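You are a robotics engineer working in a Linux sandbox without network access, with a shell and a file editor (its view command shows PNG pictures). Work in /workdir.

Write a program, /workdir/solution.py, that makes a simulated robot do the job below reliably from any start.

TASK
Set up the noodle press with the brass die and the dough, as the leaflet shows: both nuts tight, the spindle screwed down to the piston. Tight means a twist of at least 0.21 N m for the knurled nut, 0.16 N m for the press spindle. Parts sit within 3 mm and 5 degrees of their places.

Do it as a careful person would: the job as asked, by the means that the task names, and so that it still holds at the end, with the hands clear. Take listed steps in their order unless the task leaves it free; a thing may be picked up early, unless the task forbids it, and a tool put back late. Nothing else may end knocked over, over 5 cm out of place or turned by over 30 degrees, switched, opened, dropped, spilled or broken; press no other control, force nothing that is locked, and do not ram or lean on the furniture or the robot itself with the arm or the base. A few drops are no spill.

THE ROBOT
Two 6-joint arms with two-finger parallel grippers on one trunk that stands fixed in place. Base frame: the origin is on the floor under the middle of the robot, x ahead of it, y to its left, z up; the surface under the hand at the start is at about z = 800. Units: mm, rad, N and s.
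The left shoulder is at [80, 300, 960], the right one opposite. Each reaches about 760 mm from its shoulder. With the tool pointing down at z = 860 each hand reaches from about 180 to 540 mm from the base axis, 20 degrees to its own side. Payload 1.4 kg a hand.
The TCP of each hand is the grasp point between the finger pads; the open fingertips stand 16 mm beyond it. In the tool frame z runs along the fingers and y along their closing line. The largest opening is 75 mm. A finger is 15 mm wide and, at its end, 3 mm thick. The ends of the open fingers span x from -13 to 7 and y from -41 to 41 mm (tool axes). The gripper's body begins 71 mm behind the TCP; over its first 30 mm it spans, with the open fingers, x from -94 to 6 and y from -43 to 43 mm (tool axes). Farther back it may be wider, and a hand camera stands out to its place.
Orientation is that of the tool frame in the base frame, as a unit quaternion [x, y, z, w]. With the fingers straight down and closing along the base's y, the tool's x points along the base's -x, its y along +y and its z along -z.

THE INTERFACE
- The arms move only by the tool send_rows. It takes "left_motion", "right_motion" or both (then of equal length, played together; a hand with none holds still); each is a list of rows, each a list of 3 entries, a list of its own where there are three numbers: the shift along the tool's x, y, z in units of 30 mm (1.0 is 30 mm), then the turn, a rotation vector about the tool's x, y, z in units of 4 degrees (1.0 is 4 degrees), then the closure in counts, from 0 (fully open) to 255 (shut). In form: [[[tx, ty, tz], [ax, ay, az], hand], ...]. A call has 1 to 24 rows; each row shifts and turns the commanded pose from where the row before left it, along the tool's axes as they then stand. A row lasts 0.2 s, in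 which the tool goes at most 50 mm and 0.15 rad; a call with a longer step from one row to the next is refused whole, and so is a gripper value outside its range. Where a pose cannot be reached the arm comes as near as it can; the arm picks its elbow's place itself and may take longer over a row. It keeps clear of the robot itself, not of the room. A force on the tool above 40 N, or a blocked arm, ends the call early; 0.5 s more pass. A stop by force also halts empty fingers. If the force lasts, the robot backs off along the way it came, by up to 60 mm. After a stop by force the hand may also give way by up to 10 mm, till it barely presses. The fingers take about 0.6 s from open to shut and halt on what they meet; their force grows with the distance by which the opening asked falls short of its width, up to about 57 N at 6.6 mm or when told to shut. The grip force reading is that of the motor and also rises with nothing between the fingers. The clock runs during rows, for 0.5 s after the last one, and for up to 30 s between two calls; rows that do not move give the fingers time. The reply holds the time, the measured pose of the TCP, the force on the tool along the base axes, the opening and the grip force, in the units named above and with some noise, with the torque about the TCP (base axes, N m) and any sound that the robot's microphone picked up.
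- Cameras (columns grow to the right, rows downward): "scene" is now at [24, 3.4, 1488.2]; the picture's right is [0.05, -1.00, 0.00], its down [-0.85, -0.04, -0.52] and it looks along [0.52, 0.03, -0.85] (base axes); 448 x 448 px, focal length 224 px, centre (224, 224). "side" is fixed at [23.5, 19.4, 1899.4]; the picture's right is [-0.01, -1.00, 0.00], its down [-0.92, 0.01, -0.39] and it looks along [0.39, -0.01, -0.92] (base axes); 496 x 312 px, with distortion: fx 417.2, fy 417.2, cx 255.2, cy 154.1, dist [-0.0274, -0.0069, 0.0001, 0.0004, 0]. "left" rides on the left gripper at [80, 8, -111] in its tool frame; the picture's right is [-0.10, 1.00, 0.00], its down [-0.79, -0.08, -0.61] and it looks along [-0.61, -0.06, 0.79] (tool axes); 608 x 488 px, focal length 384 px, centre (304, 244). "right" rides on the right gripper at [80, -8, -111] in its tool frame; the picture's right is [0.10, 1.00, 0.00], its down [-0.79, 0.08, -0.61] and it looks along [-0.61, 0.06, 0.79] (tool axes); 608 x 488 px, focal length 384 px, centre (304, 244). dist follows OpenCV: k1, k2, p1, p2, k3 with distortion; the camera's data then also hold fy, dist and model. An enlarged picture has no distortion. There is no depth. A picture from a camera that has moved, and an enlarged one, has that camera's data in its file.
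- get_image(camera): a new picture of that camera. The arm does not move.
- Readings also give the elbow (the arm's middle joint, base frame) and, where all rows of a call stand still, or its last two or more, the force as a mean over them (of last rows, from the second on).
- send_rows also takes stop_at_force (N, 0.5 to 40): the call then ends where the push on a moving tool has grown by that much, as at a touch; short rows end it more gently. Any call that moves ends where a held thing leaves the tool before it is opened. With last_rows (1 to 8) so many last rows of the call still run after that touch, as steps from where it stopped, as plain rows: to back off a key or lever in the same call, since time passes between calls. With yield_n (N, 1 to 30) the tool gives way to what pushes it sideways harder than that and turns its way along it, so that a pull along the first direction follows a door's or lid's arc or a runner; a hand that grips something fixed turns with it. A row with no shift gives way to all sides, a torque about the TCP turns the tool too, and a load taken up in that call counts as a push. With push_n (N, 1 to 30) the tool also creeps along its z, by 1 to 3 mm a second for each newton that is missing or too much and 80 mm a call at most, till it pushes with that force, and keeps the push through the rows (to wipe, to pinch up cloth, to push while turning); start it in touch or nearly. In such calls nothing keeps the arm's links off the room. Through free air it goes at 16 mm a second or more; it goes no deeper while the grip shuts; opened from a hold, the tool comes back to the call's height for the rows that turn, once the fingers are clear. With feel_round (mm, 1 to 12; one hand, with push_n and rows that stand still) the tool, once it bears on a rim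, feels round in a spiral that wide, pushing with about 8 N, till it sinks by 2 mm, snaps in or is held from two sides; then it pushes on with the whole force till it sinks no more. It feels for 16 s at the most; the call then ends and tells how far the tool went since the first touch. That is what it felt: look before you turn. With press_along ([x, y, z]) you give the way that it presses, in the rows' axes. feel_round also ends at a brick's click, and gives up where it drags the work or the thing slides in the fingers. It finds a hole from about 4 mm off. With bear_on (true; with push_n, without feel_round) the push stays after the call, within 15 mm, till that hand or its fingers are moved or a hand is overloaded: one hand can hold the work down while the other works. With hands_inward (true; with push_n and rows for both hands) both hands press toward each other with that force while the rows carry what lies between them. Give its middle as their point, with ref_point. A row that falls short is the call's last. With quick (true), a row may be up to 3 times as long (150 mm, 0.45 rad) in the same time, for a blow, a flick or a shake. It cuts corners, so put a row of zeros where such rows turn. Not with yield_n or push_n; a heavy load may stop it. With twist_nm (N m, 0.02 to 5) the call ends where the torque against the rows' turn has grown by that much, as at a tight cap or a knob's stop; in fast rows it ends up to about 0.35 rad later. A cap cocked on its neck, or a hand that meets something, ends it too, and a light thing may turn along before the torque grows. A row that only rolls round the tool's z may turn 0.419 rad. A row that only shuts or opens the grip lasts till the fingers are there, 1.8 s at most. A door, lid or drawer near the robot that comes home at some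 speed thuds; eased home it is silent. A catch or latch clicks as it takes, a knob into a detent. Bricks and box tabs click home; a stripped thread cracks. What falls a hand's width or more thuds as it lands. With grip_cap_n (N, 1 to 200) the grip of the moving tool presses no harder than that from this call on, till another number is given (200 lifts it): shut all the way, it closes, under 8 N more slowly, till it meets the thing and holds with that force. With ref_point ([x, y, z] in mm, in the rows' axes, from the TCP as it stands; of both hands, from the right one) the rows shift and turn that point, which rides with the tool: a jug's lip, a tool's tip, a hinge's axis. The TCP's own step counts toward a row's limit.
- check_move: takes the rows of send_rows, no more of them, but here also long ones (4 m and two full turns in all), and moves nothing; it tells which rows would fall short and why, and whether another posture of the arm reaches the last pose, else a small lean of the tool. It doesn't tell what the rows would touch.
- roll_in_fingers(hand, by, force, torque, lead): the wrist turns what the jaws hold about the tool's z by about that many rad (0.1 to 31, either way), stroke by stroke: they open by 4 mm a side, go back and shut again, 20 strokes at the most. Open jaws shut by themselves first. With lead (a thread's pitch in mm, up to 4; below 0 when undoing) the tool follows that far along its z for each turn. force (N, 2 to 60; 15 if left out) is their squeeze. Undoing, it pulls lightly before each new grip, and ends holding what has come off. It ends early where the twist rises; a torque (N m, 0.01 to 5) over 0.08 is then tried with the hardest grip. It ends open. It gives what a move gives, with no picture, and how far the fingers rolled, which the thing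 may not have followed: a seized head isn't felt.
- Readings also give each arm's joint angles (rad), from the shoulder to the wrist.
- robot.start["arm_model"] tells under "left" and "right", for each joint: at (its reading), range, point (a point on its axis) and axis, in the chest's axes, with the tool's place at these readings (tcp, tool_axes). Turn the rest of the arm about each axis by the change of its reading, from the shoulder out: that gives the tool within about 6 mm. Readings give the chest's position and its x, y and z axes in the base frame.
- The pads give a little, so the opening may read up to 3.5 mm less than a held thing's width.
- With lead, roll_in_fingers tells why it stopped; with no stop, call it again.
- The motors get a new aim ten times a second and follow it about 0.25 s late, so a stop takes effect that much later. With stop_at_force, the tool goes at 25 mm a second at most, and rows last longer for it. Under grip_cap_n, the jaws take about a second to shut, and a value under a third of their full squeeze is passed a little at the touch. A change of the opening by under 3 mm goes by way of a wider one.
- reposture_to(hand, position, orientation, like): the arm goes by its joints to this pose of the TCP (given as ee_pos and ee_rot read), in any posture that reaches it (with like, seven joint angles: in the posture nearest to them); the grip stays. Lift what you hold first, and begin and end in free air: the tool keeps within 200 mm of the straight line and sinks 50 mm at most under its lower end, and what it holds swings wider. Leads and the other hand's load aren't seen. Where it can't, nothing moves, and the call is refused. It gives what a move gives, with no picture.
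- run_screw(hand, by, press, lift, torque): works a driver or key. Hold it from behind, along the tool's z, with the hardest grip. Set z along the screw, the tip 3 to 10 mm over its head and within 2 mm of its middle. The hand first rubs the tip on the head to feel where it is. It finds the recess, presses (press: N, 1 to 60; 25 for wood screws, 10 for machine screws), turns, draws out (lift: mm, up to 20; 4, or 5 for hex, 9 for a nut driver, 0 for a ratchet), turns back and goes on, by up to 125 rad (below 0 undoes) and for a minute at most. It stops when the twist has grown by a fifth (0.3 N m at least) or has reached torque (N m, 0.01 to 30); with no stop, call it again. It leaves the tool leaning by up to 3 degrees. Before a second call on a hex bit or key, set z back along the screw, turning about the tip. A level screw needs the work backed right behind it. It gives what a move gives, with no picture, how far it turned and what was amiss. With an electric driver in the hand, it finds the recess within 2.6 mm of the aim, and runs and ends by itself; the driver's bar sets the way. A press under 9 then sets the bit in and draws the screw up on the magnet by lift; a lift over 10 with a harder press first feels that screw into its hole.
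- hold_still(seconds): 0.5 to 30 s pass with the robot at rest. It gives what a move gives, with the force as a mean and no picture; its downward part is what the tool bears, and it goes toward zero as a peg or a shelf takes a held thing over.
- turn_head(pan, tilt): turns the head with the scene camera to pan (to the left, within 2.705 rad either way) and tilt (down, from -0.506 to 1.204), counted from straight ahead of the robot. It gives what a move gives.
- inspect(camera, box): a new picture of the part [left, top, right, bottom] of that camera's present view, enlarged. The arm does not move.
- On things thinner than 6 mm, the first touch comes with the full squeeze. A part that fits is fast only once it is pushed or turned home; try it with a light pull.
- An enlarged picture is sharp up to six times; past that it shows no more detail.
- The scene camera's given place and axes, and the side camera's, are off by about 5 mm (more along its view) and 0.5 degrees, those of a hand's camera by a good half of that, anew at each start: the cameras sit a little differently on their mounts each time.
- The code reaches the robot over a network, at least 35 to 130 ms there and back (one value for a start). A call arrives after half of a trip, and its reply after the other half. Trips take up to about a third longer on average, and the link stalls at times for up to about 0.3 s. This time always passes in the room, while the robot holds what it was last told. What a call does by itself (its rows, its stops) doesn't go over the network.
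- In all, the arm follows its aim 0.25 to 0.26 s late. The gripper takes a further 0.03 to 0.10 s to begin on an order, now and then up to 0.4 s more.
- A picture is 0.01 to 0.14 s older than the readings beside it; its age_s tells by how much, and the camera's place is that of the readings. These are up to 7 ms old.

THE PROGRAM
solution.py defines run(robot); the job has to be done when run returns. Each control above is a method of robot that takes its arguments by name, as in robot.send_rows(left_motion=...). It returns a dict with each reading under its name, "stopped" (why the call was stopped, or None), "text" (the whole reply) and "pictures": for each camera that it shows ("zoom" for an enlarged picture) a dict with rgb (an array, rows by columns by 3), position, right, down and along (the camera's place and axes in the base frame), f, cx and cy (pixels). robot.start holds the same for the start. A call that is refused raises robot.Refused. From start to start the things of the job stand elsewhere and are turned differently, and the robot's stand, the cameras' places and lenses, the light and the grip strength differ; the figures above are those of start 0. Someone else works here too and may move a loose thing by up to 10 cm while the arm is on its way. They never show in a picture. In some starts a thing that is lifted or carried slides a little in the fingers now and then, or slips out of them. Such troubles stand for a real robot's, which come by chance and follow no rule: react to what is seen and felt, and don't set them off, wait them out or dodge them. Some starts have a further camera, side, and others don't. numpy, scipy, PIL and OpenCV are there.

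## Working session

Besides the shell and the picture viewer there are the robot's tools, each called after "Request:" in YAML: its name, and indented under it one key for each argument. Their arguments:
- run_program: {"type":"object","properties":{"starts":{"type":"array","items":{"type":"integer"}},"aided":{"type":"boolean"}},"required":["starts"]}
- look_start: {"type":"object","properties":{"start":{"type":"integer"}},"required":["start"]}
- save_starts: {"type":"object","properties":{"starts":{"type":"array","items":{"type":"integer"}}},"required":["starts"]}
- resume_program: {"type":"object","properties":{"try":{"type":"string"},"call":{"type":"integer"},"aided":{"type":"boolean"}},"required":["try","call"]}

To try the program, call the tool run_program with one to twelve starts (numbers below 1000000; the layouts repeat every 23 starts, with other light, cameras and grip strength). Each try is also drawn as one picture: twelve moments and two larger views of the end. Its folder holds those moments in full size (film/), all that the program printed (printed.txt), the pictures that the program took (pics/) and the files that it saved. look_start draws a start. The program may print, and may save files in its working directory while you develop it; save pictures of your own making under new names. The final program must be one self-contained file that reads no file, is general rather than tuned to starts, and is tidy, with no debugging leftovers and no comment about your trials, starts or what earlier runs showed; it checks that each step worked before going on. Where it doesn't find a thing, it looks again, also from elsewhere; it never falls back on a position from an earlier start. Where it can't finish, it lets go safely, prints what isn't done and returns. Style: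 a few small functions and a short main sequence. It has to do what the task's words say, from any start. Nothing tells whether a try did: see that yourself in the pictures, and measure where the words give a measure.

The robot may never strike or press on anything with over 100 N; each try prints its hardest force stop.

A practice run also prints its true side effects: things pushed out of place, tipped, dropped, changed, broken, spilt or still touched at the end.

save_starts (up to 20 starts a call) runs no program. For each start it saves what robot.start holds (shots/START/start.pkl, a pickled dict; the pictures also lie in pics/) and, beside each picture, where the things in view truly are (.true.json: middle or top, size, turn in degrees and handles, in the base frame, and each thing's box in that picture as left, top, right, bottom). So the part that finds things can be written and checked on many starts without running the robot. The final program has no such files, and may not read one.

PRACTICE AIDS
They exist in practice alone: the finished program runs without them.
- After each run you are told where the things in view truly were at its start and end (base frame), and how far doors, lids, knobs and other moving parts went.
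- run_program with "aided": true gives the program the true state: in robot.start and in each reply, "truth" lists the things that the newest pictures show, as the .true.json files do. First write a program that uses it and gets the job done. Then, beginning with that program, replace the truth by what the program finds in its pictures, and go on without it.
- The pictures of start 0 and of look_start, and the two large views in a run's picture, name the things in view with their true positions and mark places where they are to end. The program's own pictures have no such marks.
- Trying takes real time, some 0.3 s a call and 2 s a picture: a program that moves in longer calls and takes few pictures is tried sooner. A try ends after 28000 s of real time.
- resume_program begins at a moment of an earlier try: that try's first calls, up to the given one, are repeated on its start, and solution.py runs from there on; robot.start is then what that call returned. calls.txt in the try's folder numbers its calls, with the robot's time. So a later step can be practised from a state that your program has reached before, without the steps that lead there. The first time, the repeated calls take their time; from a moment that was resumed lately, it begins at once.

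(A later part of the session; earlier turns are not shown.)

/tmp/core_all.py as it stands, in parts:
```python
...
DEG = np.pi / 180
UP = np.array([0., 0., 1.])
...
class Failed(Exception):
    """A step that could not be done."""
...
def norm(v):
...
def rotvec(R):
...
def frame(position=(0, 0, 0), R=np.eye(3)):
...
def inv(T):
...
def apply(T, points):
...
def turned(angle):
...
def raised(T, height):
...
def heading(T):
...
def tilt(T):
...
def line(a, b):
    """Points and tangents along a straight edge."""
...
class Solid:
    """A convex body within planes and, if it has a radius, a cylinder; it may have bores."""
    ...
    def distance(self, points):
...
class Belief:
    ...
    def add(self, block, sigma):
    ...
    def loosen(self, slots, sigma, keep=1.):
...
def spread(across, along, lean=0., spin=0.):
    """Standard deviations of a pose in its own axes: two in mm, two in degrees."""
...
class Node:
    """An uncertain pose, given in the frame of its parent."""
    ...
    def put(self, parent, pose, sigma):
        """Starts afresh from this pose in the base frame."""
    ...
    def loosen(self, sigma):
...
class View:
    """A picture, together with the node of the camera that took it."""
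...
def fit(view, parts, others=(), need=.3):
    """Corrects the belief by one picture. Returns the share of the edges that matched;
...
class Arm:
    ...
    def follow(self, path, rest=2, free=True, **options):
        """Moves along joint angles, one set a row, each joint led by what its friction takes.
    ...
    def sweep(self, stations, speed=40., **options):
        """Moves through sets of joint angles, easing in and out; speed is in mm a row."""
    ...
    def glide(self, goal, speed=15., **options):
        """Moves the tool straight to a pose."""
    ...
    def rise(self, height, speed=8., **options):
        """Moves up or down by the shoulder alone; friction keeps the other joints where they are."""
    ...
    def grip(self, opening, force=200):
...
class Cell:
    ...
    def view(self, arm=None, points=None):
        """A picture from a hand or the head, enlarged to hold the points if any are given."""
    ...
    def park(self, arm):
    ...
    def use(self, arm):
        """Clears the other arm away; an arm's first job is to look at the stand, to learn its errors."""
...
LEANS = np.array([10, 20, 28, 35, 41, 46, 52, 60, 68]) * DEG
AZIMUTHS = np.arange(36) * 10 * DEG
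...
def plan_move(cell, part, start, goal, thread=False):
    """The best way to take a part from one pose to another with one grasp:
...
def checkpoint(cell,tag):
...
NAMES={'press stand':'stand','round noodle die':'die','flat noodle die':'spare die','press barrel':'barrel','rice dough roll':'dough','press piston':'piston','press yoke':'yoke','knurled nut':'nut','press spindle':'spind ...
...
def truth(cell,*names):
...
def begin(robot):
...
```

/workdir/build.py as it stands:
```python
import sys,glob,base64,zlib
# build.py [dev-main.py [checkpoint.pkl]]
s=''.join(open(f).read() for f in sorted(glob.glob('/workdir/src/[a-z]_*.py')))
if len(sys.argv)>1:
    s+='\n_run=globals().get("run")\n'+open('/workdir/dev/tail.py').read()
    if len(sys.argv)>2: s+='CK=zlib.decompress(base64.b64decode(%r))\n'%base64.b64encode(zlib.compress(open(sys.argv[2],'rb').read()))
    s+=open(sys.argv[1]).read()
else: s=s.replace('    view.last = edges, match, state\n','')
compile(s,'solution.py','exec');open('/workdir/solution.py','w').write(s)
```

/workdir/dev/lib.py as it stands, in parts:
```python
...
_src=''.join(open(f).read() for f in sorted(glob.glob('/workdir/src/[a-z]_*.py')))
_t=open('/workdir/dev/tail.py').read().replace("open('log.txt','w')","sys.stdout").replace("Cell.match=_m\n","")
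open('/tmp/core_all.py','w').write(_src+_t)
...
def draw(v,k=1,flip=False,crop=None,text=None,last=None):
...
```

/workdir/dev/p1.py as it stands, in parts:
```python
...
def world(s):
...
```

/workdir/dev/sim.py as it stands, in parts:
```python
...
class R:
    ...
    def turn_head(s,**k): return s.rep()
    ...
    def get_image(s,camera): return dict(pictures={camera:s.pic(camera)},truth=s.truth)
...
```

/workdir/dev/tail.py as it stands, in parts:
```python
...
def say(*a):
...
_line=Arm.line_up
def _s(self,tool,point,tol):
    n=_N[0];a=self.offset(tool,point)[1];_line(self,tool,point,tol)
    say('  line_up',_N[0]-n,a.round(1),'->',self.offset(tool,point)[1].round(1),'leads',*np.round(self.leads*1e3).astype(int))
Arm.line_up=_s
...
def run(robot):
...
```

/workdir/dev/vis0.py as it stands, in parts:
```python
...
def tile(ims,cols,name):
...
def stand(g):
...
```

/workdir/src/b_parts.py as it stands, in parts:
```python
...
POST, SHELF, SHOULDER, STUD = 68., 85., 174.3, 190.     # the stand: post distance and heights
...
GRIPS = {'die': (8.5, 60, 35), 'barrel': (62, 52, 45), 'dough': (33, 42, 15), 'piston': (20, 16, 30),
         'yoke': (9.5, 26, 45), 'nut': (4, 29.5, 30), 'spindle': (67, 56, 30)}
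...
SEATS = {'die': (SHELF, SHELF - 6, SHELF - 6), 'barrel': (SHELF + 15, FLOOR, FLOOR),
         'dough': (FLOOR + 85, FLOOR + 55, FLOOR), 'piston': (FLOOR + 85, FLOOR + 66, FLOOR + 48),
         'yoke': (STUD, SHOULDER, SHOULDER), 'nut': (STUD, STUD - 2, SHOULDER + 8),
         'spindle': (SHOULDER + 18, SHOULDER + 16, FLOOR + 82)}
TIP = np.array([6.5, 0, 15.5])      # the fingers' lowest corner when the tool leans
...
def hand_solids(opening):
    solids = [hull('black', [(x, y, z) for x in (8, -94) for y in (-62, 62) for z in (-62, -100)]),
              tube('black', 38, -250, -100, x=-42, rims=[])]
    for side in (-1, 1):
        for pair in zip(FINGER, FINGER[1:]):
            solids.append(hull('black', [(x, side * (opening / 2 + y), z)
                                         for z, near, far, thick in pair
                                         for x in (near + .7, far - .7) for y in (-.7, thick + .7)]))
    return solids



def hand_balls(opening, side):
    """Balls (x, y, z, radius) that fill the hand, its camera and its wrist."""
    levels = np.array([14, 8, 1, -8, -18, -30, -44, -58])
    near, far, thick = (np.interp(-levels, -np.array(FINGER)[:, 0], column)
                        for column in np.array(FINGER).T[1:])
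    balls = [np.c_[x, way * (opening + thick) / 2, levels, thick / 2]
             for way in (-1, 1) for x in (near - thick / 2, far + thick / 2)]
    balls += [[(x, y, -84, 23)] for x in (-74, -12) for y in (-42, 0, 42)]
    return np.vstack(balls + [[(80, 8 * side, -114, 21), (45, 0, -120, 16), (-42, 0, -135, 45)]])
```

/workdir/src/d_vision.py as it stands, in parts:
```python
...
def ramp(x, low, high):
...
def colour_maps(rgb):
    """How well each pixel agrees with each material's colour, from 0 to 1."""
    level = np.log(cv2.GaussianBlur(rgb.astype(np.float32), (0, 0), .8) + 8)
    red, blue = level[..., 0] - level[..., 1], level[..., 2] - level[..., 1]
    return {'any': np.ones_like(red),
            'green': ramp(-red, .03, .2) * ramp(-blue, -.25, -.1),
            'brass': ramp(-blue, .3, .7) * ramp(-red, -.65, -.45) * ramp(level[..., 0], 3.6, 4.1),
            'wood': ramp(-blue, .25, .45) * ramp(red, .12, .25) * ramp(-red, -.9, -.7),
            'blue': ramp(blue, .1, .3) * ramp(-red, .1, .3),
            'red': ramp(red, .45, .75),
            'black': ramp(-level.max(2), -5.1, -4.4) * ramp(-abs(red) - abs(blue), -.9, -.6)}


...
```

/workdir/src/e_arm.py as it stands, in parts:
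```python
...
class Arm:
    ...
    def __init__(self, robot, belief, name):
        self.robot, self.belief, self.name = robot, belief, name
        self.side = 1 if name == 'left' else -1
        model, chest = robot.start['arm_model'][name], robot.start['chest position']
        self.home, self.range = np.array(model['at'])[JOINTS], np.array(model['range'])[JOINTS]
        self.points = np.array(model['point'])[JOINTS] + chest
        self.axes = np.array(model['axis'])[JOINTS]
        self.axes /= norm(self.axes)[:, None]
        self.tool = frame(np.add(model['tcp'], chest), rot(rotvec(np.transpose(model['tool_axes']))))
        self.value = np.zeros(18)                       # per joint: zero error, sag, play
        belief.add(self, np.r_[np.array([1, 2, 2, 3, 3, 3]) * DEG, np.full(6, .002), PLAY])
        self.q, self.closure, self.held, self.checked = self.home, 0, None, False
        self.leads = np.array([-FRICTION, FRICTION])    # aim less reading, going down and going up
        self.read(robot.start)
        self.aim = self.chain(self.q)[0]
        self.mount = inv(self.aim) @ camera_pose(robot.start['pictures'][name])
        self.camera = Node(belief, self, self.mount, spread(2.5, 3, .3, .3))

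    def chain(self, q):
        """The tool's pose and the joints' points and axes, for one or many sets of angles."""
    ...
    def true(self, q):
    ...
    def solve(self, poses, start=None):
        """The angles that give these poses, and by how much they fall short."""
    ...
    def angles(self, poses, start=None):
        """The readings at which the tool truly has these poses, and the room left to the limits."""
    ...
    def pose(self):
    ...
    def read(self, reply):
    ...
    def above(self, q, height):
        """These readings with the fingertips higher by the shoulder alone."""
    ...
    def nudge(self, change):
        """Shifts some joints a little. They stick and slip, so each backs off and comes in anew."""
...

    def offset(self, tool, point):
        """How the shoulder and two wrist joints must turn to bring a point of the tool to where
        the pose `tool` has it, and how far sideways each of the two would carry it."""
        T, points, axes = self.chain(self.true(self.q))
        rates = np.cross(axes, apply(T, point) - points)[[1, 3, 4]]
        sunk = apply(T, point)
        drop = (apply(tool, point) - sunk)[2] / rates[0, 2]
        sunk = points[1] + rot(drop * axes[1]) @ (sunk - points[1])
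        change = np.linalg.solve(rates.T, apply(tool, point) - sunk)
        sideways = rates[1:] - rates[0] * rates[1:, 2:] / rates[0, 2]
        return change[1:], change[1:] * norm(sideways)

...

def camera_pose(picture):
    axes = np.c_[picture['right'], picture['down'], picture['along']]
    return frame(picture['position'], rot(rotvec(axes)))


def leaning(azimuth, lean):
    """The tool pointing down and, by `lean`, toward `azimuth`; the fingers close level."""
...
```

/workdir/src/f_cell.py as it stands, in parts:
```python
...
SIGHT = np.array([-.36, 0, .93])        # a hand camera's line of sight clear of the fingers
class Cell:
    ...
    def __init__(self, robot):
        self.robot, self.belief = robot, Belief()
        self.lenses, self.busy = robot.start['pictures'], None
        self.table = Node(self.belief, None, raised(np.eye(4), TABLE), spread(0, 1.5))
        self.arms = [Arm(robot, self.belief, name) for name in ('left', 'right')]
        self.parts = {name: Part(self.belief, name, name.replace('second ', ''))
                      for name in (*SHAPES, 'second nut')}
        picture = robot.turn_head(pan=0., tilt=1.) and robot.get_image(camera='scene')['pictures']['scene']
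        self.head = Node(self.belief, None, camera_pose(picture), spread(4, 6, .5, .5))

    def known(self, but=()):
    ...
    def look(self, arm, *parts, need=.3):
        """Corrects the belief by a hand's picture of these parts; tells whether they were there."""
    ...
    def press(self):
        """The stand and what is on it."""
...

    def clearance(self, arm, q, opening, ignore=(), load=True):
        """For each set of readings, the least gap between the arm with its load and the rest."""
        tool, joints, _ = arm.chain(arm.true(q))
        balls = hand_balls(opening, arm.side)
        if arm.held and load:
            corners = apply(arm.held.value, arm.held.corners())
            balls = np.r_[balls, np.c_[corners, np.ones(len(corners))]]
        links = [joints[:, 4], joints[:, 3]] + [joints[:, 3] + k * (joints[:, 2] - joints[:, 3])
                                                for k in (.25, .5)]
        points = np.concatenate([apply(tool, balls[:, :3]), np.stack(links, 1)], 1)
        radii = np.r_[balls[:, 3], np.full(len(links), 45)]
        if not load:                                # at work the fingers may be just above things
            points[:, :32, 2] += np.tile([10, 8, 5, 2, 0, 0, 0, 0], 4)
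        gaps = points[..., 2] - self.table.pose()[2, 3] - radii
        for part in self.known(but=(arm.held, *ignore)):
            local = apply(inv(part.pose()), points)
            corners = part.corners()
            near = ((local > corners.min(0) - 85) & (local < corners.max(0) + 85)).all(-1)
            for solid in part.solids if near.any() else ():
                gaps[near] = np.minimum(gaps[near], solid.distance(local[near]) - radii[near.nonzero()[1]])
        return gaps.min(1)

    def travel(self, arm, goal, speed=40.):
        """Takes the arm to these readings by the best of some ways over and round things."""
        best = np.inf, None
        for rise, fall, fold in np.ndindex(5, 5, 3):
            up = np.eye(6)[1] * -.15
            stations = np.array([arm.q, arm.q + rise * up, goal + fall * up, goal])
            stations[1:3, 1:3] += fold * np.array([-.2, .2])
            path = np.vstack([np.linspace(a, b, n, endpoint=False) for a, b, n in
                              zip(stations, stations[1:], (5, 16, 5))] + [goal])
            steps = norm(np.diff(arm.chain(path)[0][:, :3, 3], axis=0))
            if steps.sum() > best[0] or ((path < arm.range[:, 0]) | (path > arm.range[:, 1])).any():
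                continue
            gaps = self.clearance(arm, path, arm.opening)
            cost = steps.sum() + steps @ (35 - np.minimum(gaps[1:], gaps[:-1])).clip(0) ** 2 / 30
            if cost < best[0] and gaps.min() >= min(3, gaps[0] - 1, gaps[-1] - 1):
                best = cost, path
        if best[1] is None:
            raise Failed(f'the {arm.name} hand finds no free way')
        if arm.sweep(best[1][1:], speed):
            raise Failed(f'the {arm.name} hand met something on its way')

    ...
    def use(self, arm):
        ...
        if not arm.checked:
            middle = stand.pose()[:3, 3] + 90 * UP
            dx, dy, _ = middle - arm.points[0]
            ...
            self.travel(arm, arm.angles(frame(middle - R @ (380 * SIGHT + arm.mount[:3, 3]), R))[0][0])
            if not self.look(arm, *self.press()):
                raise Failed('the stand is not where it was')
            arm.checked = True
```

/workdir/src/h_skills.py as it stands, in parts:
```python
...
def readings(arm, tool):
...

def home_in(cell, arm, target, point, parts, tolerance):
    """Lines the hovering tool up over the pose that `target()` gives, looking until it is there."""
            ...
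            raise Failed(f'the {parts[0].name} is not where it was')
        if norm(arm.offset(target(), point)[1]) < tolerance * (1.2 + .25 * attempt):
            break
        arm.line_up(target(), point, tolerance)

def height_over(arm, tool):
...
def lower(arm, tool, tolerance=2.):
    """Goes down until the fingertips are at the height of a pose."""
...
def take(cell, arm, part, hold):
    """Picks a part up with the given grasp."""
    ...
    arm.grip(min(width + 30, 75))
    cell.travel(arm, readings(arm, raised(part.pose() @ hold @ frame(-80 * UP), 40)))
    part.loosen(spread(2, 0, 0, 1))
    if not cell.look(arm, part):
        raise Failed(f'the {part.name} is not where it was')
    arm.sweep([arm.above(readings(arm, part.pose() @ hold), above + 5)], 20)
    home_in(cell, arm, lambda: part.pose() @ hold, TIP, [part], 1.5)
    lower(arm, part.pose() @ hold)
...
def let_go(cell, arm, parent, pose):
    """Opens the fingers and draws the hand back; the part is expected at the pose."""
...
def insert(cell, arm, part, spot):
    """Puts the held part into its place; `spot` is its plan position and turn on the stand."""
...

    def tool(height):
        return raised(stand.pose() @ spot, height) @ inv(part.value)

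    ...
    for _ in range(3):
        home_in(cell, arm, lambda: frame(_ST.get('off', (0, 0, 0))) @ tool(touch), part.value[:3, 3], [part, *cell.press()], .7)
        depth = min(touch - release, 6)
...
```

View /workdir/start0/pics/000_scene.png

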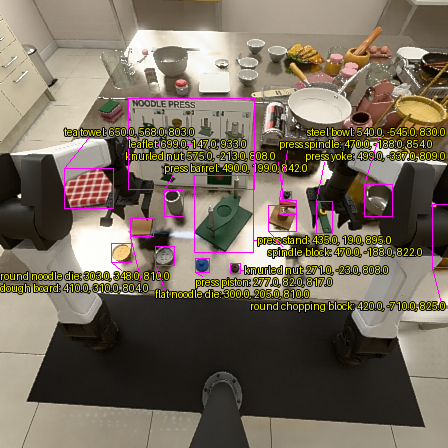

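```bash
cd /workdir && python3 - <<'EOF'
import re
def sub(f,a,b,n=1):
    s=open(f).read(); assert a in s,(f,a); open(f,'w').write(s.replace(a,b,n))
# fingers outline + balls
sub('src/b_parts.py','''    return solids



def hand_balls''','''    return solids


def finger_outline(opening):
    """The fingers' edges as the hand's own camera sees them."""
    inner = [(-6.8, 0, 14), (-23.7, 0, -9.5), (-44.7, 0, -41.5)]
    outer = [(7.8, 2.6, 14), (7.8, 7.1, -11.3), (7.8, 15.7, -31.5)]
    edges = [line(*(np.add(pair, (0, opening / 2, 0)) * (1, side, 1)))
             for side in (-1, 1) for run in (inner, outer) for pair in zip(run, run[1:])]
    return [Solid('black', [(0, 0, -1, 1e4)], None, edges)]


def hand_balls''')
sub('src/b_parts.py','''[[(80, 8 * side, -114, 21), (45, 0, -120, 16), (-42, 0, -135, 45)]])
''','''[[(80, 8 * side, -114, 28), (45, 0, -120, 16), (-42, 0, -135, 45),
                               (55, 0, -72, 12), (32, 0, -40, 8)]])

''')
sub('src/e_arm.py','''spread(2.5, 3, .3, .3))
''','''spread(2, 2.5, .3, .3))
        fingers = Node(belief, self, np.eye(4), spread(.3, .5))
        fingers.solids = finger_outline(self.opening)
        fit(View(robot.start['pictures'][name], self.camera), [fingers])
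''')
s=open('src/e_arm.py').read()
a=s.index('    def offset(self');b=s.index('def camera_pose')
s=s[:a]+'''    def offset(self, tool, points):
        """By how much some points of the tool would miss their places in the pose `tool` if the
        shoulder alone lowered it, and the turns of the other joints that would mend that."""
        goal, q = apply(tool, points), self.true(self.q)
        for _ in range(3):
            q = self.above(q, (goal - apply(self.chain(q)[0], points))[:, 2].mean())
        T, pivots, axes = self.chain(q)
        miss = (goal - apply(T, points)) * (1, 1, .4)
        rates = (np.cross(axes[:, None], apply(T, points) - pivots[:, None]) * (1, 1, .4)).reshape(6, -1)
        rates -= np.outer(rates[:, 2::3].sum(1) / rates[1, 2::3].sum(), rates[1])
        rates[[0, 2, 5] if len(points) == 1 else [2]] = 0
        change = np.linalg.solve(rates @ rates.T + 100 * np.eye(6), rates @ miss.ravel())
        return norm(miss).max(), change, abs(change) * norm(rates) / np.sqrt(len(points))

    def line_up(self, tool, points, tolerance):
        """Sets the arm so that the shoulder alone would lower some points of the tool to their goal."""
        for attempt in range(9):
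            miss, change, effect = self.offset(tool, points)
            if miss < tolerance * (1 + .1 * attempt):
                break
            self.nudge(change.clip(-.08, .08) * (effect >= min(.5 * tolerance, effect.max())))


'''+s[b:]
open('src/e_arm.py','w').write(s)
sub('dev/tail.py',"""a=self.offset(tool,point)[1];_line(self,tool,point,tol)
    say('  line_up',_N[0]-n,a.round(1),'->',self.offset(tool,point)[1].round(1),'leads',*np.round(self.leads*1e3).astype(int))""","""a=self.offset(tool,point)[0];_line(self,tool,point,tol)
    say('  line_up',_N[0]-n,a.round(1),'->',self.offset(tool,point)[0].round(1))""")

s=open('src/f_cell.py').read()
a=s.index('    def clearance(');b=s.index('    def travel(')
s=s[:a]+'''    def gaps(self, points, ignore=()):
        """How far each point is from the nearest thing."""
        gaps = np.full(points.shape[:-1], 85.)
        for part in self.known(but=ignore):
            local, corners = apply(inv(part.pose()), points), part.corners()
            near = ((local > corners.min(0) - 85) & (local < corners.max(0) + 85)).all(-1)
            for solid in part.solids if near.any() else ():
                gaps[near] = np.minimum(gaps[near], solid.distance(local[near]))
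        return gaps

    def clearance(self, arm, q, opening, ignore=(), load=True):
        """For each set of readings, the least gap between the arm with its load and the rest."""
        tool, joints, _ = arm.chain(arm.true(q))
        balls = hand_balls(opening, arm.side)
        if arm.held and load:
            corners = apply(arm.held.value, arm.held.corners())
            balls = np.r_[balls, np.c_[corners, np.ones(len(corners))]]
        links = [joints[:, 4], joints[:, 3]] + [joints[:, 3] + k * (joints[:, 2] - joints[:, 3])
                                                for k in (.25, .5)]
        points = np.concatenate([apply(tool, balls[:, :3]), np.stack(links, 1)], 1)
        if not load:                                # at work the fingers may be just above things
            points[:, :32, 2] += np.tile([10, 8, 5, 2, 0, 0, 0, 0], 4)
        gaps = np.minimum(self.gaps(points, (arm.held, *ignore)), points[..., 2] - self.table.pose()[2, 3])
        return (gaps - np.r_[balls[:, 3], np.full(len(links), 45)]).min(1)

    def vantage(self, arm, part, distance, like=None):
        """Readings, near to `like`, from which the hand's camera has a free view of a part."""
        middle = apply(part.pose(), part.corners()).mean(0)
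        turns = [leaning(azimuth, lean) for lean in LEANS for azimuth in AZIMUTHS]
        tools = np.array([frame(middle - R @ (distance * SIGHT + arm.mount[:3, 3]), R) for R in turns])
        q, room = arm.angles(tools)
        if room.max() <= 0:
            raise Failed(f'the {arm.name} hand cannot reach the {part.name}')
        q, eyes = q[room > 0], apply(tools[room > 0], arm.mount[None, :3, 3])
        sight = self.gaps(middle + np.linspace(.1, .9, 17)[:, None] * (eyes - middle), (part, arm.held))
        cost = norm(q - (arm.q if like is None else like)) + (12 - sight.min(1)).clip(0) / 15 \\
            + (30 - self.clearance(arm, q, arm.opening)).clip(0) / 8
        return q[cost.argmin()]

'''+s[b:]
a=s.index("            middle = stand.pose()[:3, 3] + 90");b=s.index("            if not self.look(arm, *self.press())")
s=s[:a]+'''            dx, dy, _ = stand.pose()[:3, 3] - arm.points[0]
            like = arm.solve(raised(stand.pose(), 250) @ frame(R=stand.pose()[:3, :3].T @ leaning(np.arctan2(dy, dx), 35 * DEG)) @ frame(-200 * UP))[0][0]
            self.travel(arm, self.vantage(arm, stand, 380, like))
'''+s[b:]
s=s.replace("""        picture = robot.turn_head(pan=0., tilt=1.) and robot.get_image(camera='scene')['pictures']['scene']
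""","""        robot.turn_head(pan=0., tilt=1.)
        picture = robot.get_image(camera='scene')['pictures']['scene']
""")
open('src/f_cell.py','w').write(s)
EOF
cat > dev/c5.py <<'EOF'
from p1 import *
for s in range(20):
    cell=world(s);o=[]
    for a in cell.arms:
        d=inv(a.mount)@a.camera.value;o.append((a.mount[:3,:3]@d[:3,3]).round(1));o.append(np.sqrt(np.diag(cell.belief.cov)[a.camera.slots[:3]]).round(1))
    print(s,cell.parts['stand'].pose()[:2,3],round(heading(cell.parts['stand'].pose())/DEG),*o)
EOF
cd dev && python3 c5.py
```

```text
Traceback (most recent call last):
  File "/workdir/dev/c5.py", line 3, in <module>
    cell=world(s);o=[]
  File "/workdir/dev/p1.py", line 5, in world
    cell=Cell(rb);th={}
  File "/tmp/core_all.py", line 766, in __init__
    self.arms = [Arm(robot, self.belief, name) for name in ('left', 'right')]
                 ~~~^^^^^^^^^^^^^^^^^^^^^^^^^^
  File "/tmp/core_all.py", line 543, in __init__
    fit(View(robot.start['pictures'][name], self.camera), [fingers])
    ~~~^^^^^^^^^^^^^^^^^^^^^^^^^^^^^^^^^^^^^^^^^^^^^^^^^^^^^^^^^^^^^
  File "/tmp/core_all.py", line 486, in fit
    edges = Edges(view, parts, others, most=160)
  File "/tmp/core_all.py", line 437, in __init__
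    if solid.distance(apply(inv(T), eye)) > 0:
       ~~~~~~~~~~~~~~^^^^^^^^^^^^^^^^^^^^
  File "/tmp/core_all.py", line 136, in distance
    low, high = self.corners.min(0), self.corners.max(0)
                ^^^^^^^^^^^^^^^^
AttributeError: 'NoneType' object has no attribute 'min'
```

```bash
cd /workdir && sed -i "s/return \[Solid('black', \[(0, 0, -1, 1e4)\], None, edges)\]/return [hull('black', np.r_[np.eye(3), [(0, 0, 0)]] - 500 * UP, edges)]/" src/b_parts.py && cd dev && python3 c5.py
```

```text
0 [435.  19.] 149 [ 1.7  0.3 -0.7] [0.8 0.7 0.6] [-1.1 -0.8  1.5] [0.8 0.7 0.6]
1 [441. 107.] 178 [ 3.2 -2.   0.1] [0.8 0.7 0.6] [ 0.6  0.4 -0.2] [0.8 0.7 0.6]
2 [447. -24.] -110 [-0. -0. -0.] [2.  2.  2.5] [-0.  0.  0.] [2.  2.  2.5]
3 [412. -61.] -85 [-0. -0. -0.] [2.  2.  2.5] [ 1.6 -0.7 -1. ] [0.8 0.7 0.6]
4 [437. -30.] -105 [0.  0.4 4.2] [0.8 0.7 0.6] [-0. -0. -0.] [2.  2.  2.5]
5 [506.   7.] 176 [-0.1 -0.   0.9] [0.8 0.6 0.6] [ 4.1 -1.9  0.8] [0.8 0.7 0.6]
6 [441. -59.] -78 [ 4.3  0.5 -2.6] [0.8 0.7 0.6] [1.  0.6 0.8] [0.8 0.6 0.6]
7 [ 527. -120.] 20 [-2.4 -2.   1.5] [0.8 0.6 0.6] [ 2.4 -0.3  0.6] [0.8 0.7 0.6]
8 [433. -30.] 0 [4.9 1.4 1.7] [0.8 0.7 0.6] [-1.   0.9  3.7] [0.8 0.7 0.6]
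9 [ 442. -144.] 176 [ 0. -0. -0.] [2.  2.  2.5] [0. 0. 0.] [2.  2.  2.5]
10 [556.  -4.] -81 [-0.6  1.  -1. ] [0.8 0.7 0.6] [-0.4  1.3  1.6] [0.8 0.6 0.6]
11 [464. -74.] 114 [ 0.7 -0.1 -2.2] [0.8 0.7 0.6] [ 2.  -1.3  1.3] [0.8 0.7 0.6]
12 [504.  50.] 64 [ 2.8  3.3 -0.4] [0.8 0.7 0.6] [ 4.8 -2.7 -2.7] [0.8 0.7 0.6]
13 [401. -53.] 92 [ 2.5 -0.8  4.3] [0.8 0.7 0.6] [1.8 0.1 3.1] [0.8 0.6 0.6]
14 [531. 100.] -91 [ 1.9 -0.3 -0. ] [0.8 0.7 0.6] [ 1.9 -0.5  0.6] [0.8 0.7 0.6]
15 [450. -94.] 10 [1.9 1.2 1.1] [0.8 0.7 0.6] [-0.2  3.   1.9] [0.8 0.7 0.6]
16 [448.  50.] 178 [ 0.1 -0.5  3.1] [0.8 0.6 0.6] [-0.6  1.1  1.6] [0.8 0.7 0.6]
17 [471. -12.] -105 [ 3.9 -4.7 -1. ] [0.8 0.7 0.6] [ 4.6  1.9 -3.3] [0.8 0.7 0.6]
18 [467.  61.] 61 [ 0. -0.  0.] [2.  2.  2.5] [ 1.5 -2.5 -2. ] [0.8 0.7 0.6]
19 [370. -28.] -91 [-5.2 -0.5  5.9] [0.8 0.6 0.6] [ 2.4  1.5 -1.2] [0.8 0.7 0.6]
```

```bash
cd /workdir && cat dev/c4.py && cat > dev/c5.py <<'EOF'
from p1 import *
import lib
ims=[]
F=lib.fit
def g(v,parts,*a,**k):
    q=F(v,parts,*a,**k);ims.append(draw(v,.8,flip=True,crop=(100,180,508,488),text='%d %.2f'%(len(ims)//2,q)));return q
lib.fit=g
for s in (2,3,9,12,17,19):
    cell=world(s)
cv2.imwrite('/workdir/v/a.png',tile(ims,4))
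EOF
cd dev && python3 c5.py
```

```text
from lib import *
def fingers(g,o=75):
    out=[]
    for s in (-1,1):
        h=o/2
        far=[(g['x0'],s*h,g['z0']),(g['x1'],s*h,-8),(g['x2'],s*h,-40)]
        near=[(7,s*(h+g['t0']),g['z0']),(7,s*(h+g['t1']),g['z1']),(7,s*(h+g['t2']),-30)]
        E=[line(a,b) for p in (far,near) for a,b in zip(p,p[1:])]
        so=hull('any',[(0,0,-500),(1,0,-500),(0,1,-500),(0,0,-501)],E);out.append(so)
    return out
shots=[]
for s in range(20):
    st=pickle.load(open(f'../shots/{s}/start.pkl','rb'));rb=Fake(st);rb.turn_head=lambda **k:1;rb.get_image=lambda camera:st
    for i in (0,1):
        cell=Cell(rb);arm=cell.arms[i];v=View(st['pictures'][arm.name],arm.camera);cell.arms=[]
        p=Part(cell.belief,'f','f');p.put(arm,arm.pose(),spread(2.5,3,.3,.3));shots.append((cell,v,p))
g=dict(x0=-3,z0=15.5,x1=-23,x2=-44,t0=3,t1=9,z1=-8,t2=19)
SHAPES['f']=fingers(g)
ims=[draw(v,k=2,flip=True,crop=(130,150,480,400),last=[(Edges(v,[p]),np.ones(999),0)]) for c,v,p in shots[:2]]
for c,v,p in shots: fit(v,[p],[],0)
g,i=shape_fit(shots,'f',fingers,g,['x0','x1','x2','t0','t1','t2','z1'],sched=(6,5,4,3,3,2,2,2,2))
print('mean offset',np.mean([p.value[:3,3] for c,v,p in shots],0),np.std([p.value[:3,3] for c,v,p in shots],0))
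ims+=[draw(v,k=2,flip=True,crop=(130,150,480,400)) for c,v,p in shots[:2]]
tile(ims,2,'../v/a.png')Traceback (most recent call last):
  File "/workdir/dev/c5.py", line 10, in <module>
    cv2.imwrite('/workdir/v/a.png',tile(ims,4))
                                   ~~~~^^^^^^^
TypeError: tile() missing 1 required positional argument: 'name'
```

```bash
cd /workdir && sed -i "s#cv2.imwrite('/workdir/v/a.png',tile(ims,4))#tile(ims,4,'/workdir/v/a.png')#" dev/c5.py && cd dev && python3 c5.py && python3 c4.py && python3 c5.py
```

```text
f {'x0': -7.45, 'z0': 15.5, 'x1': -24.49, 'x2': -45.57, 't0': 2.61, 't1': 7.14, 'z1': -9.74, 't2': 15.7} [0.71, 0.68, 0.77, 0.73, 0.75, 0.69, 0.73, 0.73, 0.72, 0.67, 0.75, 0.72, 0.67, 0.64, 0.68, 0.73, 0.72, 0.7, 0.75, 0.7, 0.68, 0.69, 0.67, 0.58, 0.7, 0.71, 0.8, 0.72, 0.67, 0.74, 0.75, 0.67, 0.72, 0.61, 0.75, 0.75, 0.73, 0.73, 0.68, 0.77]
mean offset [ 0.66  0.08 -1.64] [0.51 0.51 0.66]
```

View /workdir/v/a.png

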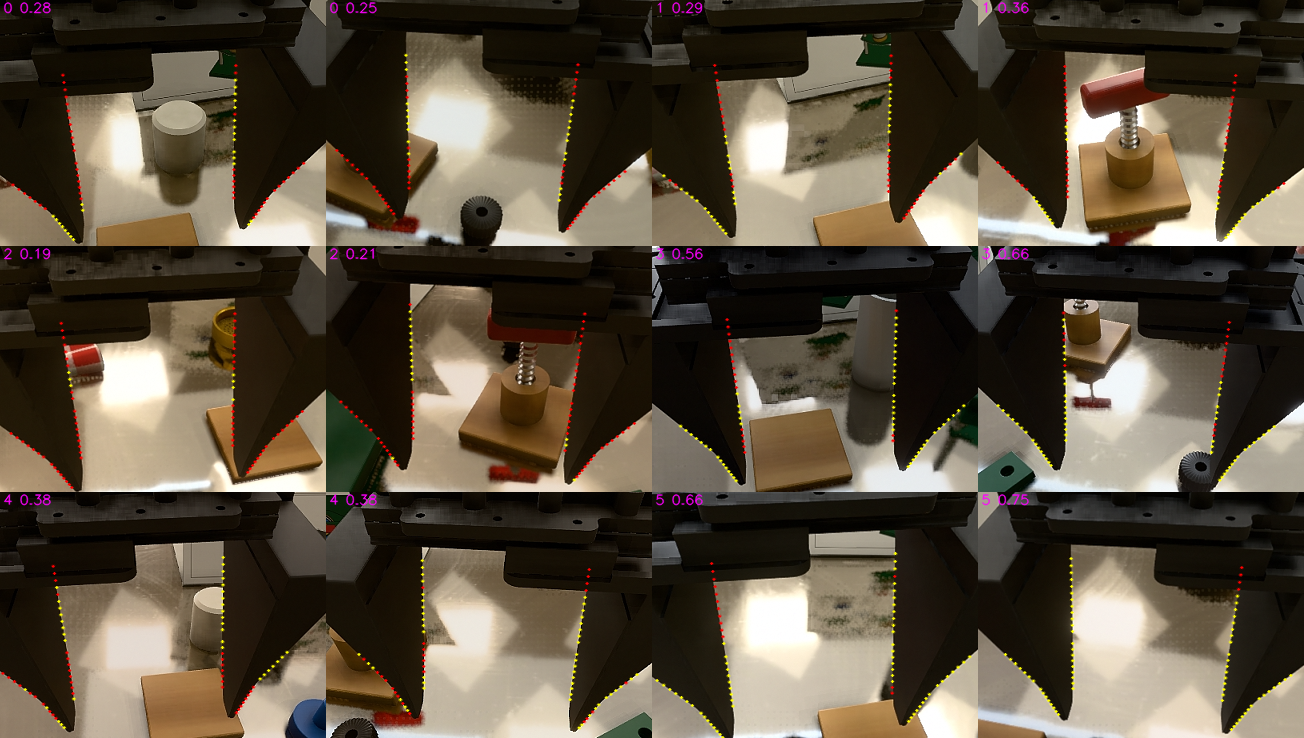

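```bash
cd /workdir && python3 - <<'EOF'
def sub(f,a,b,n=1):
    s=open(f).read(); assert a in s,(f,a); open(f,'w').write(s.replace(a,b,n))
sub('src/d_vision.py',"ramp(-abs(red) - abs(blue), -.9, -.6)}","ramp(-abs(red - .15), -.55, -.35)\n            * ramp(-blue, -.5, -.3)}")
EOF
cat > dev/c5.py <<'EOF'
from p1 import *
import lib
ims=[];Q=[];D=[]
F=lib.fit
def g(v,parts,*a,**k):
    q=F(v,parts,*a,**k);Q.append(q);ims.append(draw(v,.8,flip=True,crop=(100,180,508,488),text='%d %.2f'%(len(ims)//2,q)));return q
lib.fit=g
for s in range(20):
    cell=world(s)
    for a in cell.arms:
        d=inv(a.mount)@a.camera.value;D.append(np.r_[a.mount[:3,:3]@d[:3,3],a.mount[:3,:3]@rotvec(d[:3,:3])/DEG])
print(np.round(Q,2));print(np.mean(D,0),np.std(D,0))
EOF
cd dev && python3 c5.py
```

```text
[0.71 0.66 0.77 0.71 0.76 0.64 0.72 0.7  0.73 0.58 0.76 0.69 0.67 0.69 0.71 0.69 0.7  0.72 0.76 0.69 0.65 0.71 0.68 0.62 0.64 0.67 0.8  0.72 0.63
 0.73 0.7  0.72 0.72 0.65 0.77 0.76 0.73 0.4  0.68 0.8 ]
[ 1.49 -0.21  0.89 -0.01  0.06  0.01] [2.11 1.59 2.13 0.11 0.09 0.09]
```

```bash
cd /workdir && python3 - <<'EOF'
def sub(f,a,b,n=1):
    s=open(f).read(); assert a in s,(f,a); open(f,'w').write(s.replace(a,b,n))
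sub('src/b_parts.py','''[(-6.8, 0, 14), (-23.7, 0, -9.5), (-44.7, 0, -41.5)]''','''[(-8.3, 0, 13.1), (-25.2, 0, -10.4), (-46.2, 0, -42.4)]''')
sub('src/b_parts.py','''[(7.8, 2.6, 14), (7.8, 7.1, -11.3), (7.8, 15.7, -31.5)]''','''[(6.3, 2.6, 13.1), (6.3, 7.1, -12.2), (6.3, 15.7, -32.4)]''')
s=open('src/h_skills.py').read()
s=s.replace("if norm(arm.offset(target(), point)[1]) <","if arm.offset(target(), points)[0] <").replace("target, point, parts","target, points, parts").replace("arm.line_up(target(), point, tol","arm.line_up(target(), points, tol")
s=s.replace("""    cell.travel(arm, readings(arm, raised(part.pose() @ hold @ frame(-80 * UP), 40)))
""","""    cell.travel(arm, cell.vantage(arm, part, 230, readings(arm, part.pose() @ hold)))
""")
s=s.replace("""    arm.sweep([arm.above(readings(arm, part.pose() @ hold), above + 5)], 20)
    home_in(cell, arm, lambda: part.pose() @ hold, TIP, [part], 1.5)""","""    cell.travel(arm, arm.above(readings(arm, part.pose() @ hold), above + 5), 25)
    home_in(cell, arm, lambda: part.pose() @ hold, [TIP], [part], 1.5)""")
s=s.replace("lambda: frame(_ST.get('off', (0, 0, 0))) @ tool(touch), part.value[:3, 3],","lambda: tool(touch), apply(part.value, holes),")
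s=s.replace("""    def tool(height):
""","""    holes = [(-POST, 0, 0), (POST, 0, 0)] if part.kind == 'yoke' else [(0, 0, 0)]

    def tool(height):
""")
open('src/h_skills.py','w').write(s)
EOF
cat > dev/m4.py <<'EOF'
def refind(cell,name):
    cell.view();p=cell.parts[name]
    ts=[t for t in _ST['truth'] if NAMES.get(t['name'])==p.kind and t['foot_top_z'][0]<850]
    if not ts: return
    t=min(ts,key=lambda t:norm(p.pose()[:2,3]-t['centre'][:2]))
    say('REFIND',name,p.pose()[:3,3],t['centre'],t['tilt'])
    p.put(cell.table,frame((*t['centre'][:2],t['foot_top_z'][0]))@turned(t['yaw']*DEG),spread(2,0,0,2))
def fetch(cell,name,x=0):
    part, stand = cell.parts[name], cell.parts['stand'];_, release, rest = SEATS[part.kind]
    for attempt in range(3):
        merit, arm, hold, goal = plan_move(cell, part, part.pose(), raised(stand.pose()@frame((x,0,0)), release),part.kind in('nut','spindle'))
        say('PLAN', name, merit, arm.name, 180 - tilt(hold) / DEG)
        spot = inv(stand.pose()) @ raised(goal, -release)
        try:
            cell.use(arm);take(cell, arm, part, hold);return arm,part,spot
        except Failed as e:
            say('FAILED',e)
            if arm.held: raise
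            cell.park(arm);refind(cell,name)
def install(cell,name):
    arm,part,spot=fetch(cell,name);stand=cell.parts['stand']
    insert(cell, arm, part, spot)
    let_go(cell, arm, stand, raised(stand.pose() @ spot, SEATS[part.kind][2]))
    cell.look(arm, *cell.press());truth(cell,name,'stand');checkpoint(cell,name)
def stroke(arm,axis,angle,sink,**k):
    T=arm.pose();n=int(abs(angle)/(7*DEG))+1
    poses=[raised(frame(axis)@turned(angle*s)@frame(-axis)@T,-sink*s) for s in np.arange(1,n+1)/n]
    q,room=arm.angles(poses,arm.q);r=arm.follow(q,**k)
    say('  stroke',round(angle/DEG),'did',round(rotvec(arm.pose()[:3,:3]@T[:3,:3].T)[2]/DEG),'room %.2f'%room.min(),'miss',apply(arm.pose(),TIP)-apply(poses[-1],TIP),'F',arm.force,'M',arm.torque,r)
    return r
def thread(cell,name,x):
    arm,part,spot=fetch(cell,name,x);stand=cell.parts['stand'];touch=SEATS[part.kind][0];pitch=1.25 if part.kind=='nut' else 5
    tool=lambda h:raised(stand.pose() @ spot, h) @ inv(part.value)
    def state(tag):
        part.loosen(spread(.7, .7, 1.5, .5));cell.look(arm, part, *cell.press())
        say(tag, 'pose', (inv(stand.pose() @ spot) @ part.pose())[:3, 3], 'tilt', tilt(part.pose()) / DEG, arm.force);truth(cell,part.kind,'stand')
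    cell.travel(arm, arm.above(readings(arm, tool(touch)), 40));part.loosen(spread(1, 1, 1.5, 1))
    cell.look(arm, *cell.press());cell.look(arm, part, need=.2)
    arm.sweep([arm.above(readings(arm, tool(touch)), 12)], 12);checkpoint(cell, 'over_' + part.name)
    home_in(cell, arm, lambda: tool(touch), apply(part.value, [(0,0,0)]), [part, *cell.press()], .6)
    arm.rise(-height_over(arm, tool(touch - 6)), speed=4, free=False);state('dip');checkpoint(cell,'dip_'+part.name)
    axis=(stand.pose()@spot)[:3,3];first=tool(touch)
    for k in range(6):
        r=stroke(arm,axis,-90*DEG,pitch/4+(4 if k<3 else 0),free=False,twist_nm=.35);state('turned')
        w=GRIPS[part.kind][1]
        if part.kind=='spindle' and k%2==0: w=16
        arm.grip(min(max(w,56*(part.kind=='spindle'))+16,75));P=part.pose();part.put(stand,P,spread(1,1,2,3));arm.held=None
        cell.look(arm,part,*cell.press());say('free',(inv(stand.pose() @ spot) @ part.pose())[:3, 3], 'tilt', tilt(part.pose()) / DEG);truth(cell,part.kind)
        goal=raised(first,part.pose()[2,3]-stand.pose()[2,3]-touch)
        if part.kind=='spindle': arm.rise(28)
        stroke(arm,axis,90*DEG,0)
        if part.kind=='spindle':
            arm.sweep([arm.above(readings(arm,goal),28)]);lower(arm,goal)
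        else: arm.glide(goal)
        arm.grip(0,GRIPS[part.kind][2]);part.put(arm,part.pose(),spread(1.5,1,2,2));arm.held=part
def dev(robot):
    cell=begin(robot);_ST['keep']=1;x=cell.parts['stand'].pose()[0,3]
    if x>490:
        for n in ('die','barrel','dough','piston','yoke'): install(cell,n)
    else:
        install(cell,'yoke')
        if x>460: thread(cell,'spindle',0)
        else: thread(cell,'nut',POST*(1 if cell.parts['stand'].pose()[0,0]<0 else -1))
EOF
python3 build.py dev/m4.py && python3 dev/sim.py 12 600
```

```text
EXC
 not where it was
   31 #22 REFIND die [321.   1. 800.] [321.0, 1.0, 810.0] 0
   31 #22 Traceback (most recent call last):
  File "/workdir/solution.py", line 1140, in run
    try: dev(Spy(robot))
         ~~~^^^^^^^^^^^^
  File "/workdir/solution.py", line 1219, in dev
    for n in ('die','barrel','dough','piston','yoke'): install(cell,n)
                                                       ~~~~~~~^^^^^^^^
  File "/workdir/solution.py", line 1181, in install
    arm,part,spot=fetch(cell,name);stand=cell.parts['stand']
    ^^^^^^^^^^^^^
TypeError: cannot unpack non-iterable NoneType object
```

Request:
run_program:
  starts: [12,16,18,7]
  aided: true

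```text
start 12: the program ran to its end; ended at 269 s after 170 calls; force stops 0; side effects: none; picture: runs/014_start12/film.png
truly, at the start (base frame, mm): press stand middle [504.0, 50.0, 895.0], turned 64.0 degrees; round noodle die middle [321.0, 1.0, 810.0], turned -88.0 degrees; press barrel middle [545.0, 223.0, 842.0], turned 82.0 degrees; rice dough roll middle [314.0, 113.0, 824.0], turned -147.0 degrees; press piston middle [372.0, 355.0, 817.0], turned 76.0 degrees; press yoke middle [361.0, -162.0, 809.0], turned 149.0 degrees; knurled nut middle [443.0, -336.0, 808.0], turned -72.0 degrees; knurled nut middle [286.0, -277.0, 808.0], turned -124.0 degrees; press spindle middle [597.0, -203.0, 854.0], turned -83.0 degrees; dough board middle [460.0, 310.0, 804.0], turned -86.0 degrees; flat noodle die middle [350.0, 205.0, 810.0], turned -90.0 degrees; spindle block middle [597.0, -203.0, 822.0], turned -98.0 degrees; steel bowl middle [590.0, -545.0, 830.0], turned 90.0 degrees; leaflet middle [742.0, 158.0, 933.0], turned -86.0 degrees; tea towel middle [700.0, 568.0, 803.0]; round chopping block middle [470.0, -710.0, 825.0], turned 90.0 degrees
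truly, at the end (base frame, mm): press stand middle [504.0, 50.0, 895.0], turned 64.0 degrees; round noodle die middle [504.0, 50.0, 889.0], turned -114.0 degrees; press barrel middle [504.0, 49.0, 931.0], turned 133.0 degrees; rice dough roll middle [504.0, 48.0, 913.0], turned -96.0 degrees; press piston middle [505.0, 49.0, 954.0], turned -65.0 degrees; press yoke middle [505.0, 50.0, 984.0], turned -116.0 degrees; knurled nut middle [443.0, -336.0, 808.0], turned -72.0 degrees; knurled nut middle [286.0, -277.0, 808.0], turned -124.0 degrees; press spindle middle [597.0, -203.0, 854.0], turned -83.0 degrees; flat noodle die middle [350.0, 205.0, 810.0], turned -90.0 degrees; leaflet middle [742.0, 158.0, 933.0], turned -86.0 degrees; round chopping block middle [470.0, -710.0, 825.0], turned 90.0 degrees; dough board middle [460.0, 310.0, 804.0], turned -86.0 degrees; spindle block middle [597.0, -203.0, 822.0], turned -98.0 degrees; steel bowl middle [590.0, -545.0, 830.0], turned 90.0 degrees

start 16: the program ran to its end; ended at 43 s after 23 calls; force stops 0; side effects: np yoke is still touched; picture: runs/014_start16/film.png
truly, at the start (base frame, mm): press stand middle [448.0, 50.0, 895.0], turned 178.0 degrees; round noodle die middle [436.0, 206.0, 810.0], turned -65.0 degrees; press barrel middle [498.0, 390.0, 842.0], turned -71.0 degrees; rice dough roll middle [403.0, 419.0, 824.0], turned 60.0 degrees; press piston middle [415.0, -90.0, 817.0], turned -132.0 degrees; press yoke middle [303.0, -217.0, 809.0], turned 74.0 degrees; knurled nut middle [291.0, 29.0, 808.0], turned 92.0 degrees; knurled nut middle [314.0, -46.0, 808.0], turned 169.0 degrees; press spindle middle [527.0, -171.0, 854.0], turned -69.0 degrees; dough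 board middle [410.0, 310.0, 804.0], turned -86.0 degrees; flat noodle die middle [300.0, 205.0, 810.0], turned -90.0 degrees; spindle block middle [527.0, -171.0, 822.0], turned -84.0 degrees; leaflet middle [658.0, 173.0, 933.0], turned -88.0 degrees; steel bowl middle [540.0, -545.0, 830.0], turned 90.0 degrees; tea towel middle [650.0, 568.0, 803.0]
truly, at the end (base frame, mm): press stand middle [448.0, 50.0, 895.0], turned 178.0 degrees; round noodle die middle [436.0, 206.0, 810.0], turned -65.0 degrees; press barrel middle [498.0, 390.0, 842.0], turned -71.0 degrees; rice dough roll middle [403.0, 419.0, 824.0], turned 60.0 degrees; press piston middle [415.0, -90.0, 817.0], turned -132.0 degrees; press yoke middle [435.0, 53.0, 1024.0], turned 178.0 degrees; knurled nut middle [291.0, 29.0, 808.0], turned 92.0 degrees; knurled nut middle [314.0, -46.0, 808.0], turned 169.0 degrees; press spindle middle [527.0, -171.0, 854.0], turned -69.0 degrees; leaflet middle [658.0, 173.0, 933.0], turned -88.0 degrees; flat noodle die middle [300.0, 205.0, 810.0], turned -90.0 degrees; spindle block middle [527.0, -171.0, 822.0], turned -84.0 degrees; round chopping block middle [420.0, -710.0, 825.0], turned 90.0 degrees; dough board middle [410.0, 310.0, 804.0], turned -86.0 degrees; steel bowl middle [540.0, -545.0, 830.0], turned 90.0 degrees; chilli powder jar lid middle [600.0, -715.0, 864.0], turned 110.0 degrees
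EXC

start 18: the program ran to its end; ended at 77 s after 47 calls; force stops 0; side effects: none; picture: runs/014_start18/film.png
truly, at the start (base frame, mm): press stand middle [467.0, 61.0, 895.0], turned 61.0 degrees; round noodle die middle [260.0, 8.0, 810.0], turned -76.0 degrees; press barrel middle [512.0, 236.0, 842.0], turned 33.0 degrees; rice dough roll middle [225.0, 131.0, 824.0], turned -164.0 degrees; press piston middle [311.0, -81.0, 817.0], turned -157.0 degrees; press yoke middle [266.0, -220.0, 809.0], turned -59.0 degrees; knurled nut middle [413.0, -150.0, 808.0], turned 96.0 degrees; knurled nut middle [354.0, -405.0, 808.0], turned -25.0 degrees; press spindle middle [607.0, -200.0, 854.0], turned -100.0 degrees; dough board middle [410.0, 260.0, 804.0], turned -86.0 degrees; flat noodle die middle [300.0, 155.0, 810.0], turned -90.0 degrees; spindle block middle [607.0, -200.0, 822.0], turned -115.0 degrees; steel bowl middle [540.0, -595.0, 830.0], turned 90.0 degrees; tea towel middle [650.0, 518.0, 803.0]; leaflet middle [717.0, 111.0, 933.0], turned -82.0 degrees
truly, at the end (base frame, mm): press stand middle [467.0, 61.0, 895.0], turned 61.0 degrees; round noodle die middle [260.0, 8.0, 810.0], turned -76.0 degrees; press barrel middle [512.0, 236.0, 842.0], turned 33.0 degrees; rice dough roll middle [225.0, 131.0, 824.0], turned -164.0 degrees; press piston middle [311.0, -81.0, 817.0], turned -157.0 degrees; press yoke middle [285.0, -218.0, 809.0], turned 108.0 degrees; knurled nut middle [413.0, -150.0, 808.0], turned 96.0 degrees; knurled nut middle [354.0, -405.0, 808.0], turned -25.0 degrees; press spindle middle [607.0, -200.0, 854.0], turned -100.0 degrees; spindle block middle [607.0, -200.0, 822.0],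 turned -115.0 degrees; steel bowl middle [540.0, -595.0, 830.0], turned 90.0 degrees; round chopping block middle [420.0, -760.0, 825.0], turned 90.0 degrees; flat noodle die middle [300.0, 155.0, 810.0], turned -90.0 degrees
EXC

start 7: the program ran to its end; ended at 169 s after 86 calls; force stops 0; side effects: np die is still touched; np stand is still touched; picture: runs/014_start7/film.png
truly, at the start (base frame, mm): press stand middle [527.0, -120.0, 895.0], turned 20.0 degrees; round noodle die middle [440.0, 293.0, 810.0], turned 18.0 degrees; press barrel middle [426.0, 208.0, 842.0], turned -100.0 degrees; rice dough roll middle [639.0, 80.0, 824.0], turned -105.0 degrees; press piston middle [505.0, 60.0, 817.0], turned 152.0 degrees; press yoke middle [501.0, -339.0, 809.0], turned 97.0 degrees; knurled nut middle [369.0, -109.0, 808.0], turned 8.0 degrees; knurled nut middle [377.0, -412.0, 808.0], turned -133.0 degrees; press spindle middle [649.0, -366.0, 854.0], turned -103.0 degrees; dough board middle [510.0, 160.0, 804.0], turned -86.0 degrees; flat noodle die middle [400.0, 55.0, 810.0], turned -90.0 degrees; round chopping block middle [520.0, -860.0, 825.0], turned 90.0 degrees; steel bowl middle [640.0, -695.0, 830.0], turned 90.0 degrees; tea towel middle [750.0, 418.0, 803.0]; spindle block middle [649.0, -366.0, 822.0], turned -118.0 degrees
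truly, at the end (base frame, mm): press stand middle [523.0, -118.0, 895.0], turned 23.0 degrees; round noodle die middle [521.0, -117.0, 894.0], turned 31.0 degrees; press barrel middle [426.0, 208.0, 842.0], turned -100.0 degrees; rice dough roll middle [639.0, 80.0, 824.0], turned -105.0 degrees; press piston middle [505.0, 60.0, 817.0], turned 152.0 degrees; press yoke middle [501.0, -339.0, 809.0], turned 97.0 degrees; knurled nut middle [369.0, -109.0, 808.0], turned 8.0 degrees; knurled nut middle [377.0, -412.0, 808.0], turned -133.0 degrees; press spindle middle [649.0, -366.0, 854.0], turned -103.0 degrees; flat noodle die middle [400.0, 55.0, 810.0], turned -90.0 degrees; dough board middle [510.0, 160.0, 804.0], turned -86.0 degrees; spindle block middle [649.0, -366.0, 822.0], turned -118.0 degrees; leaflet middle [806.0, 35.0, 933.0], turned -94.0 degrees
EXC
```

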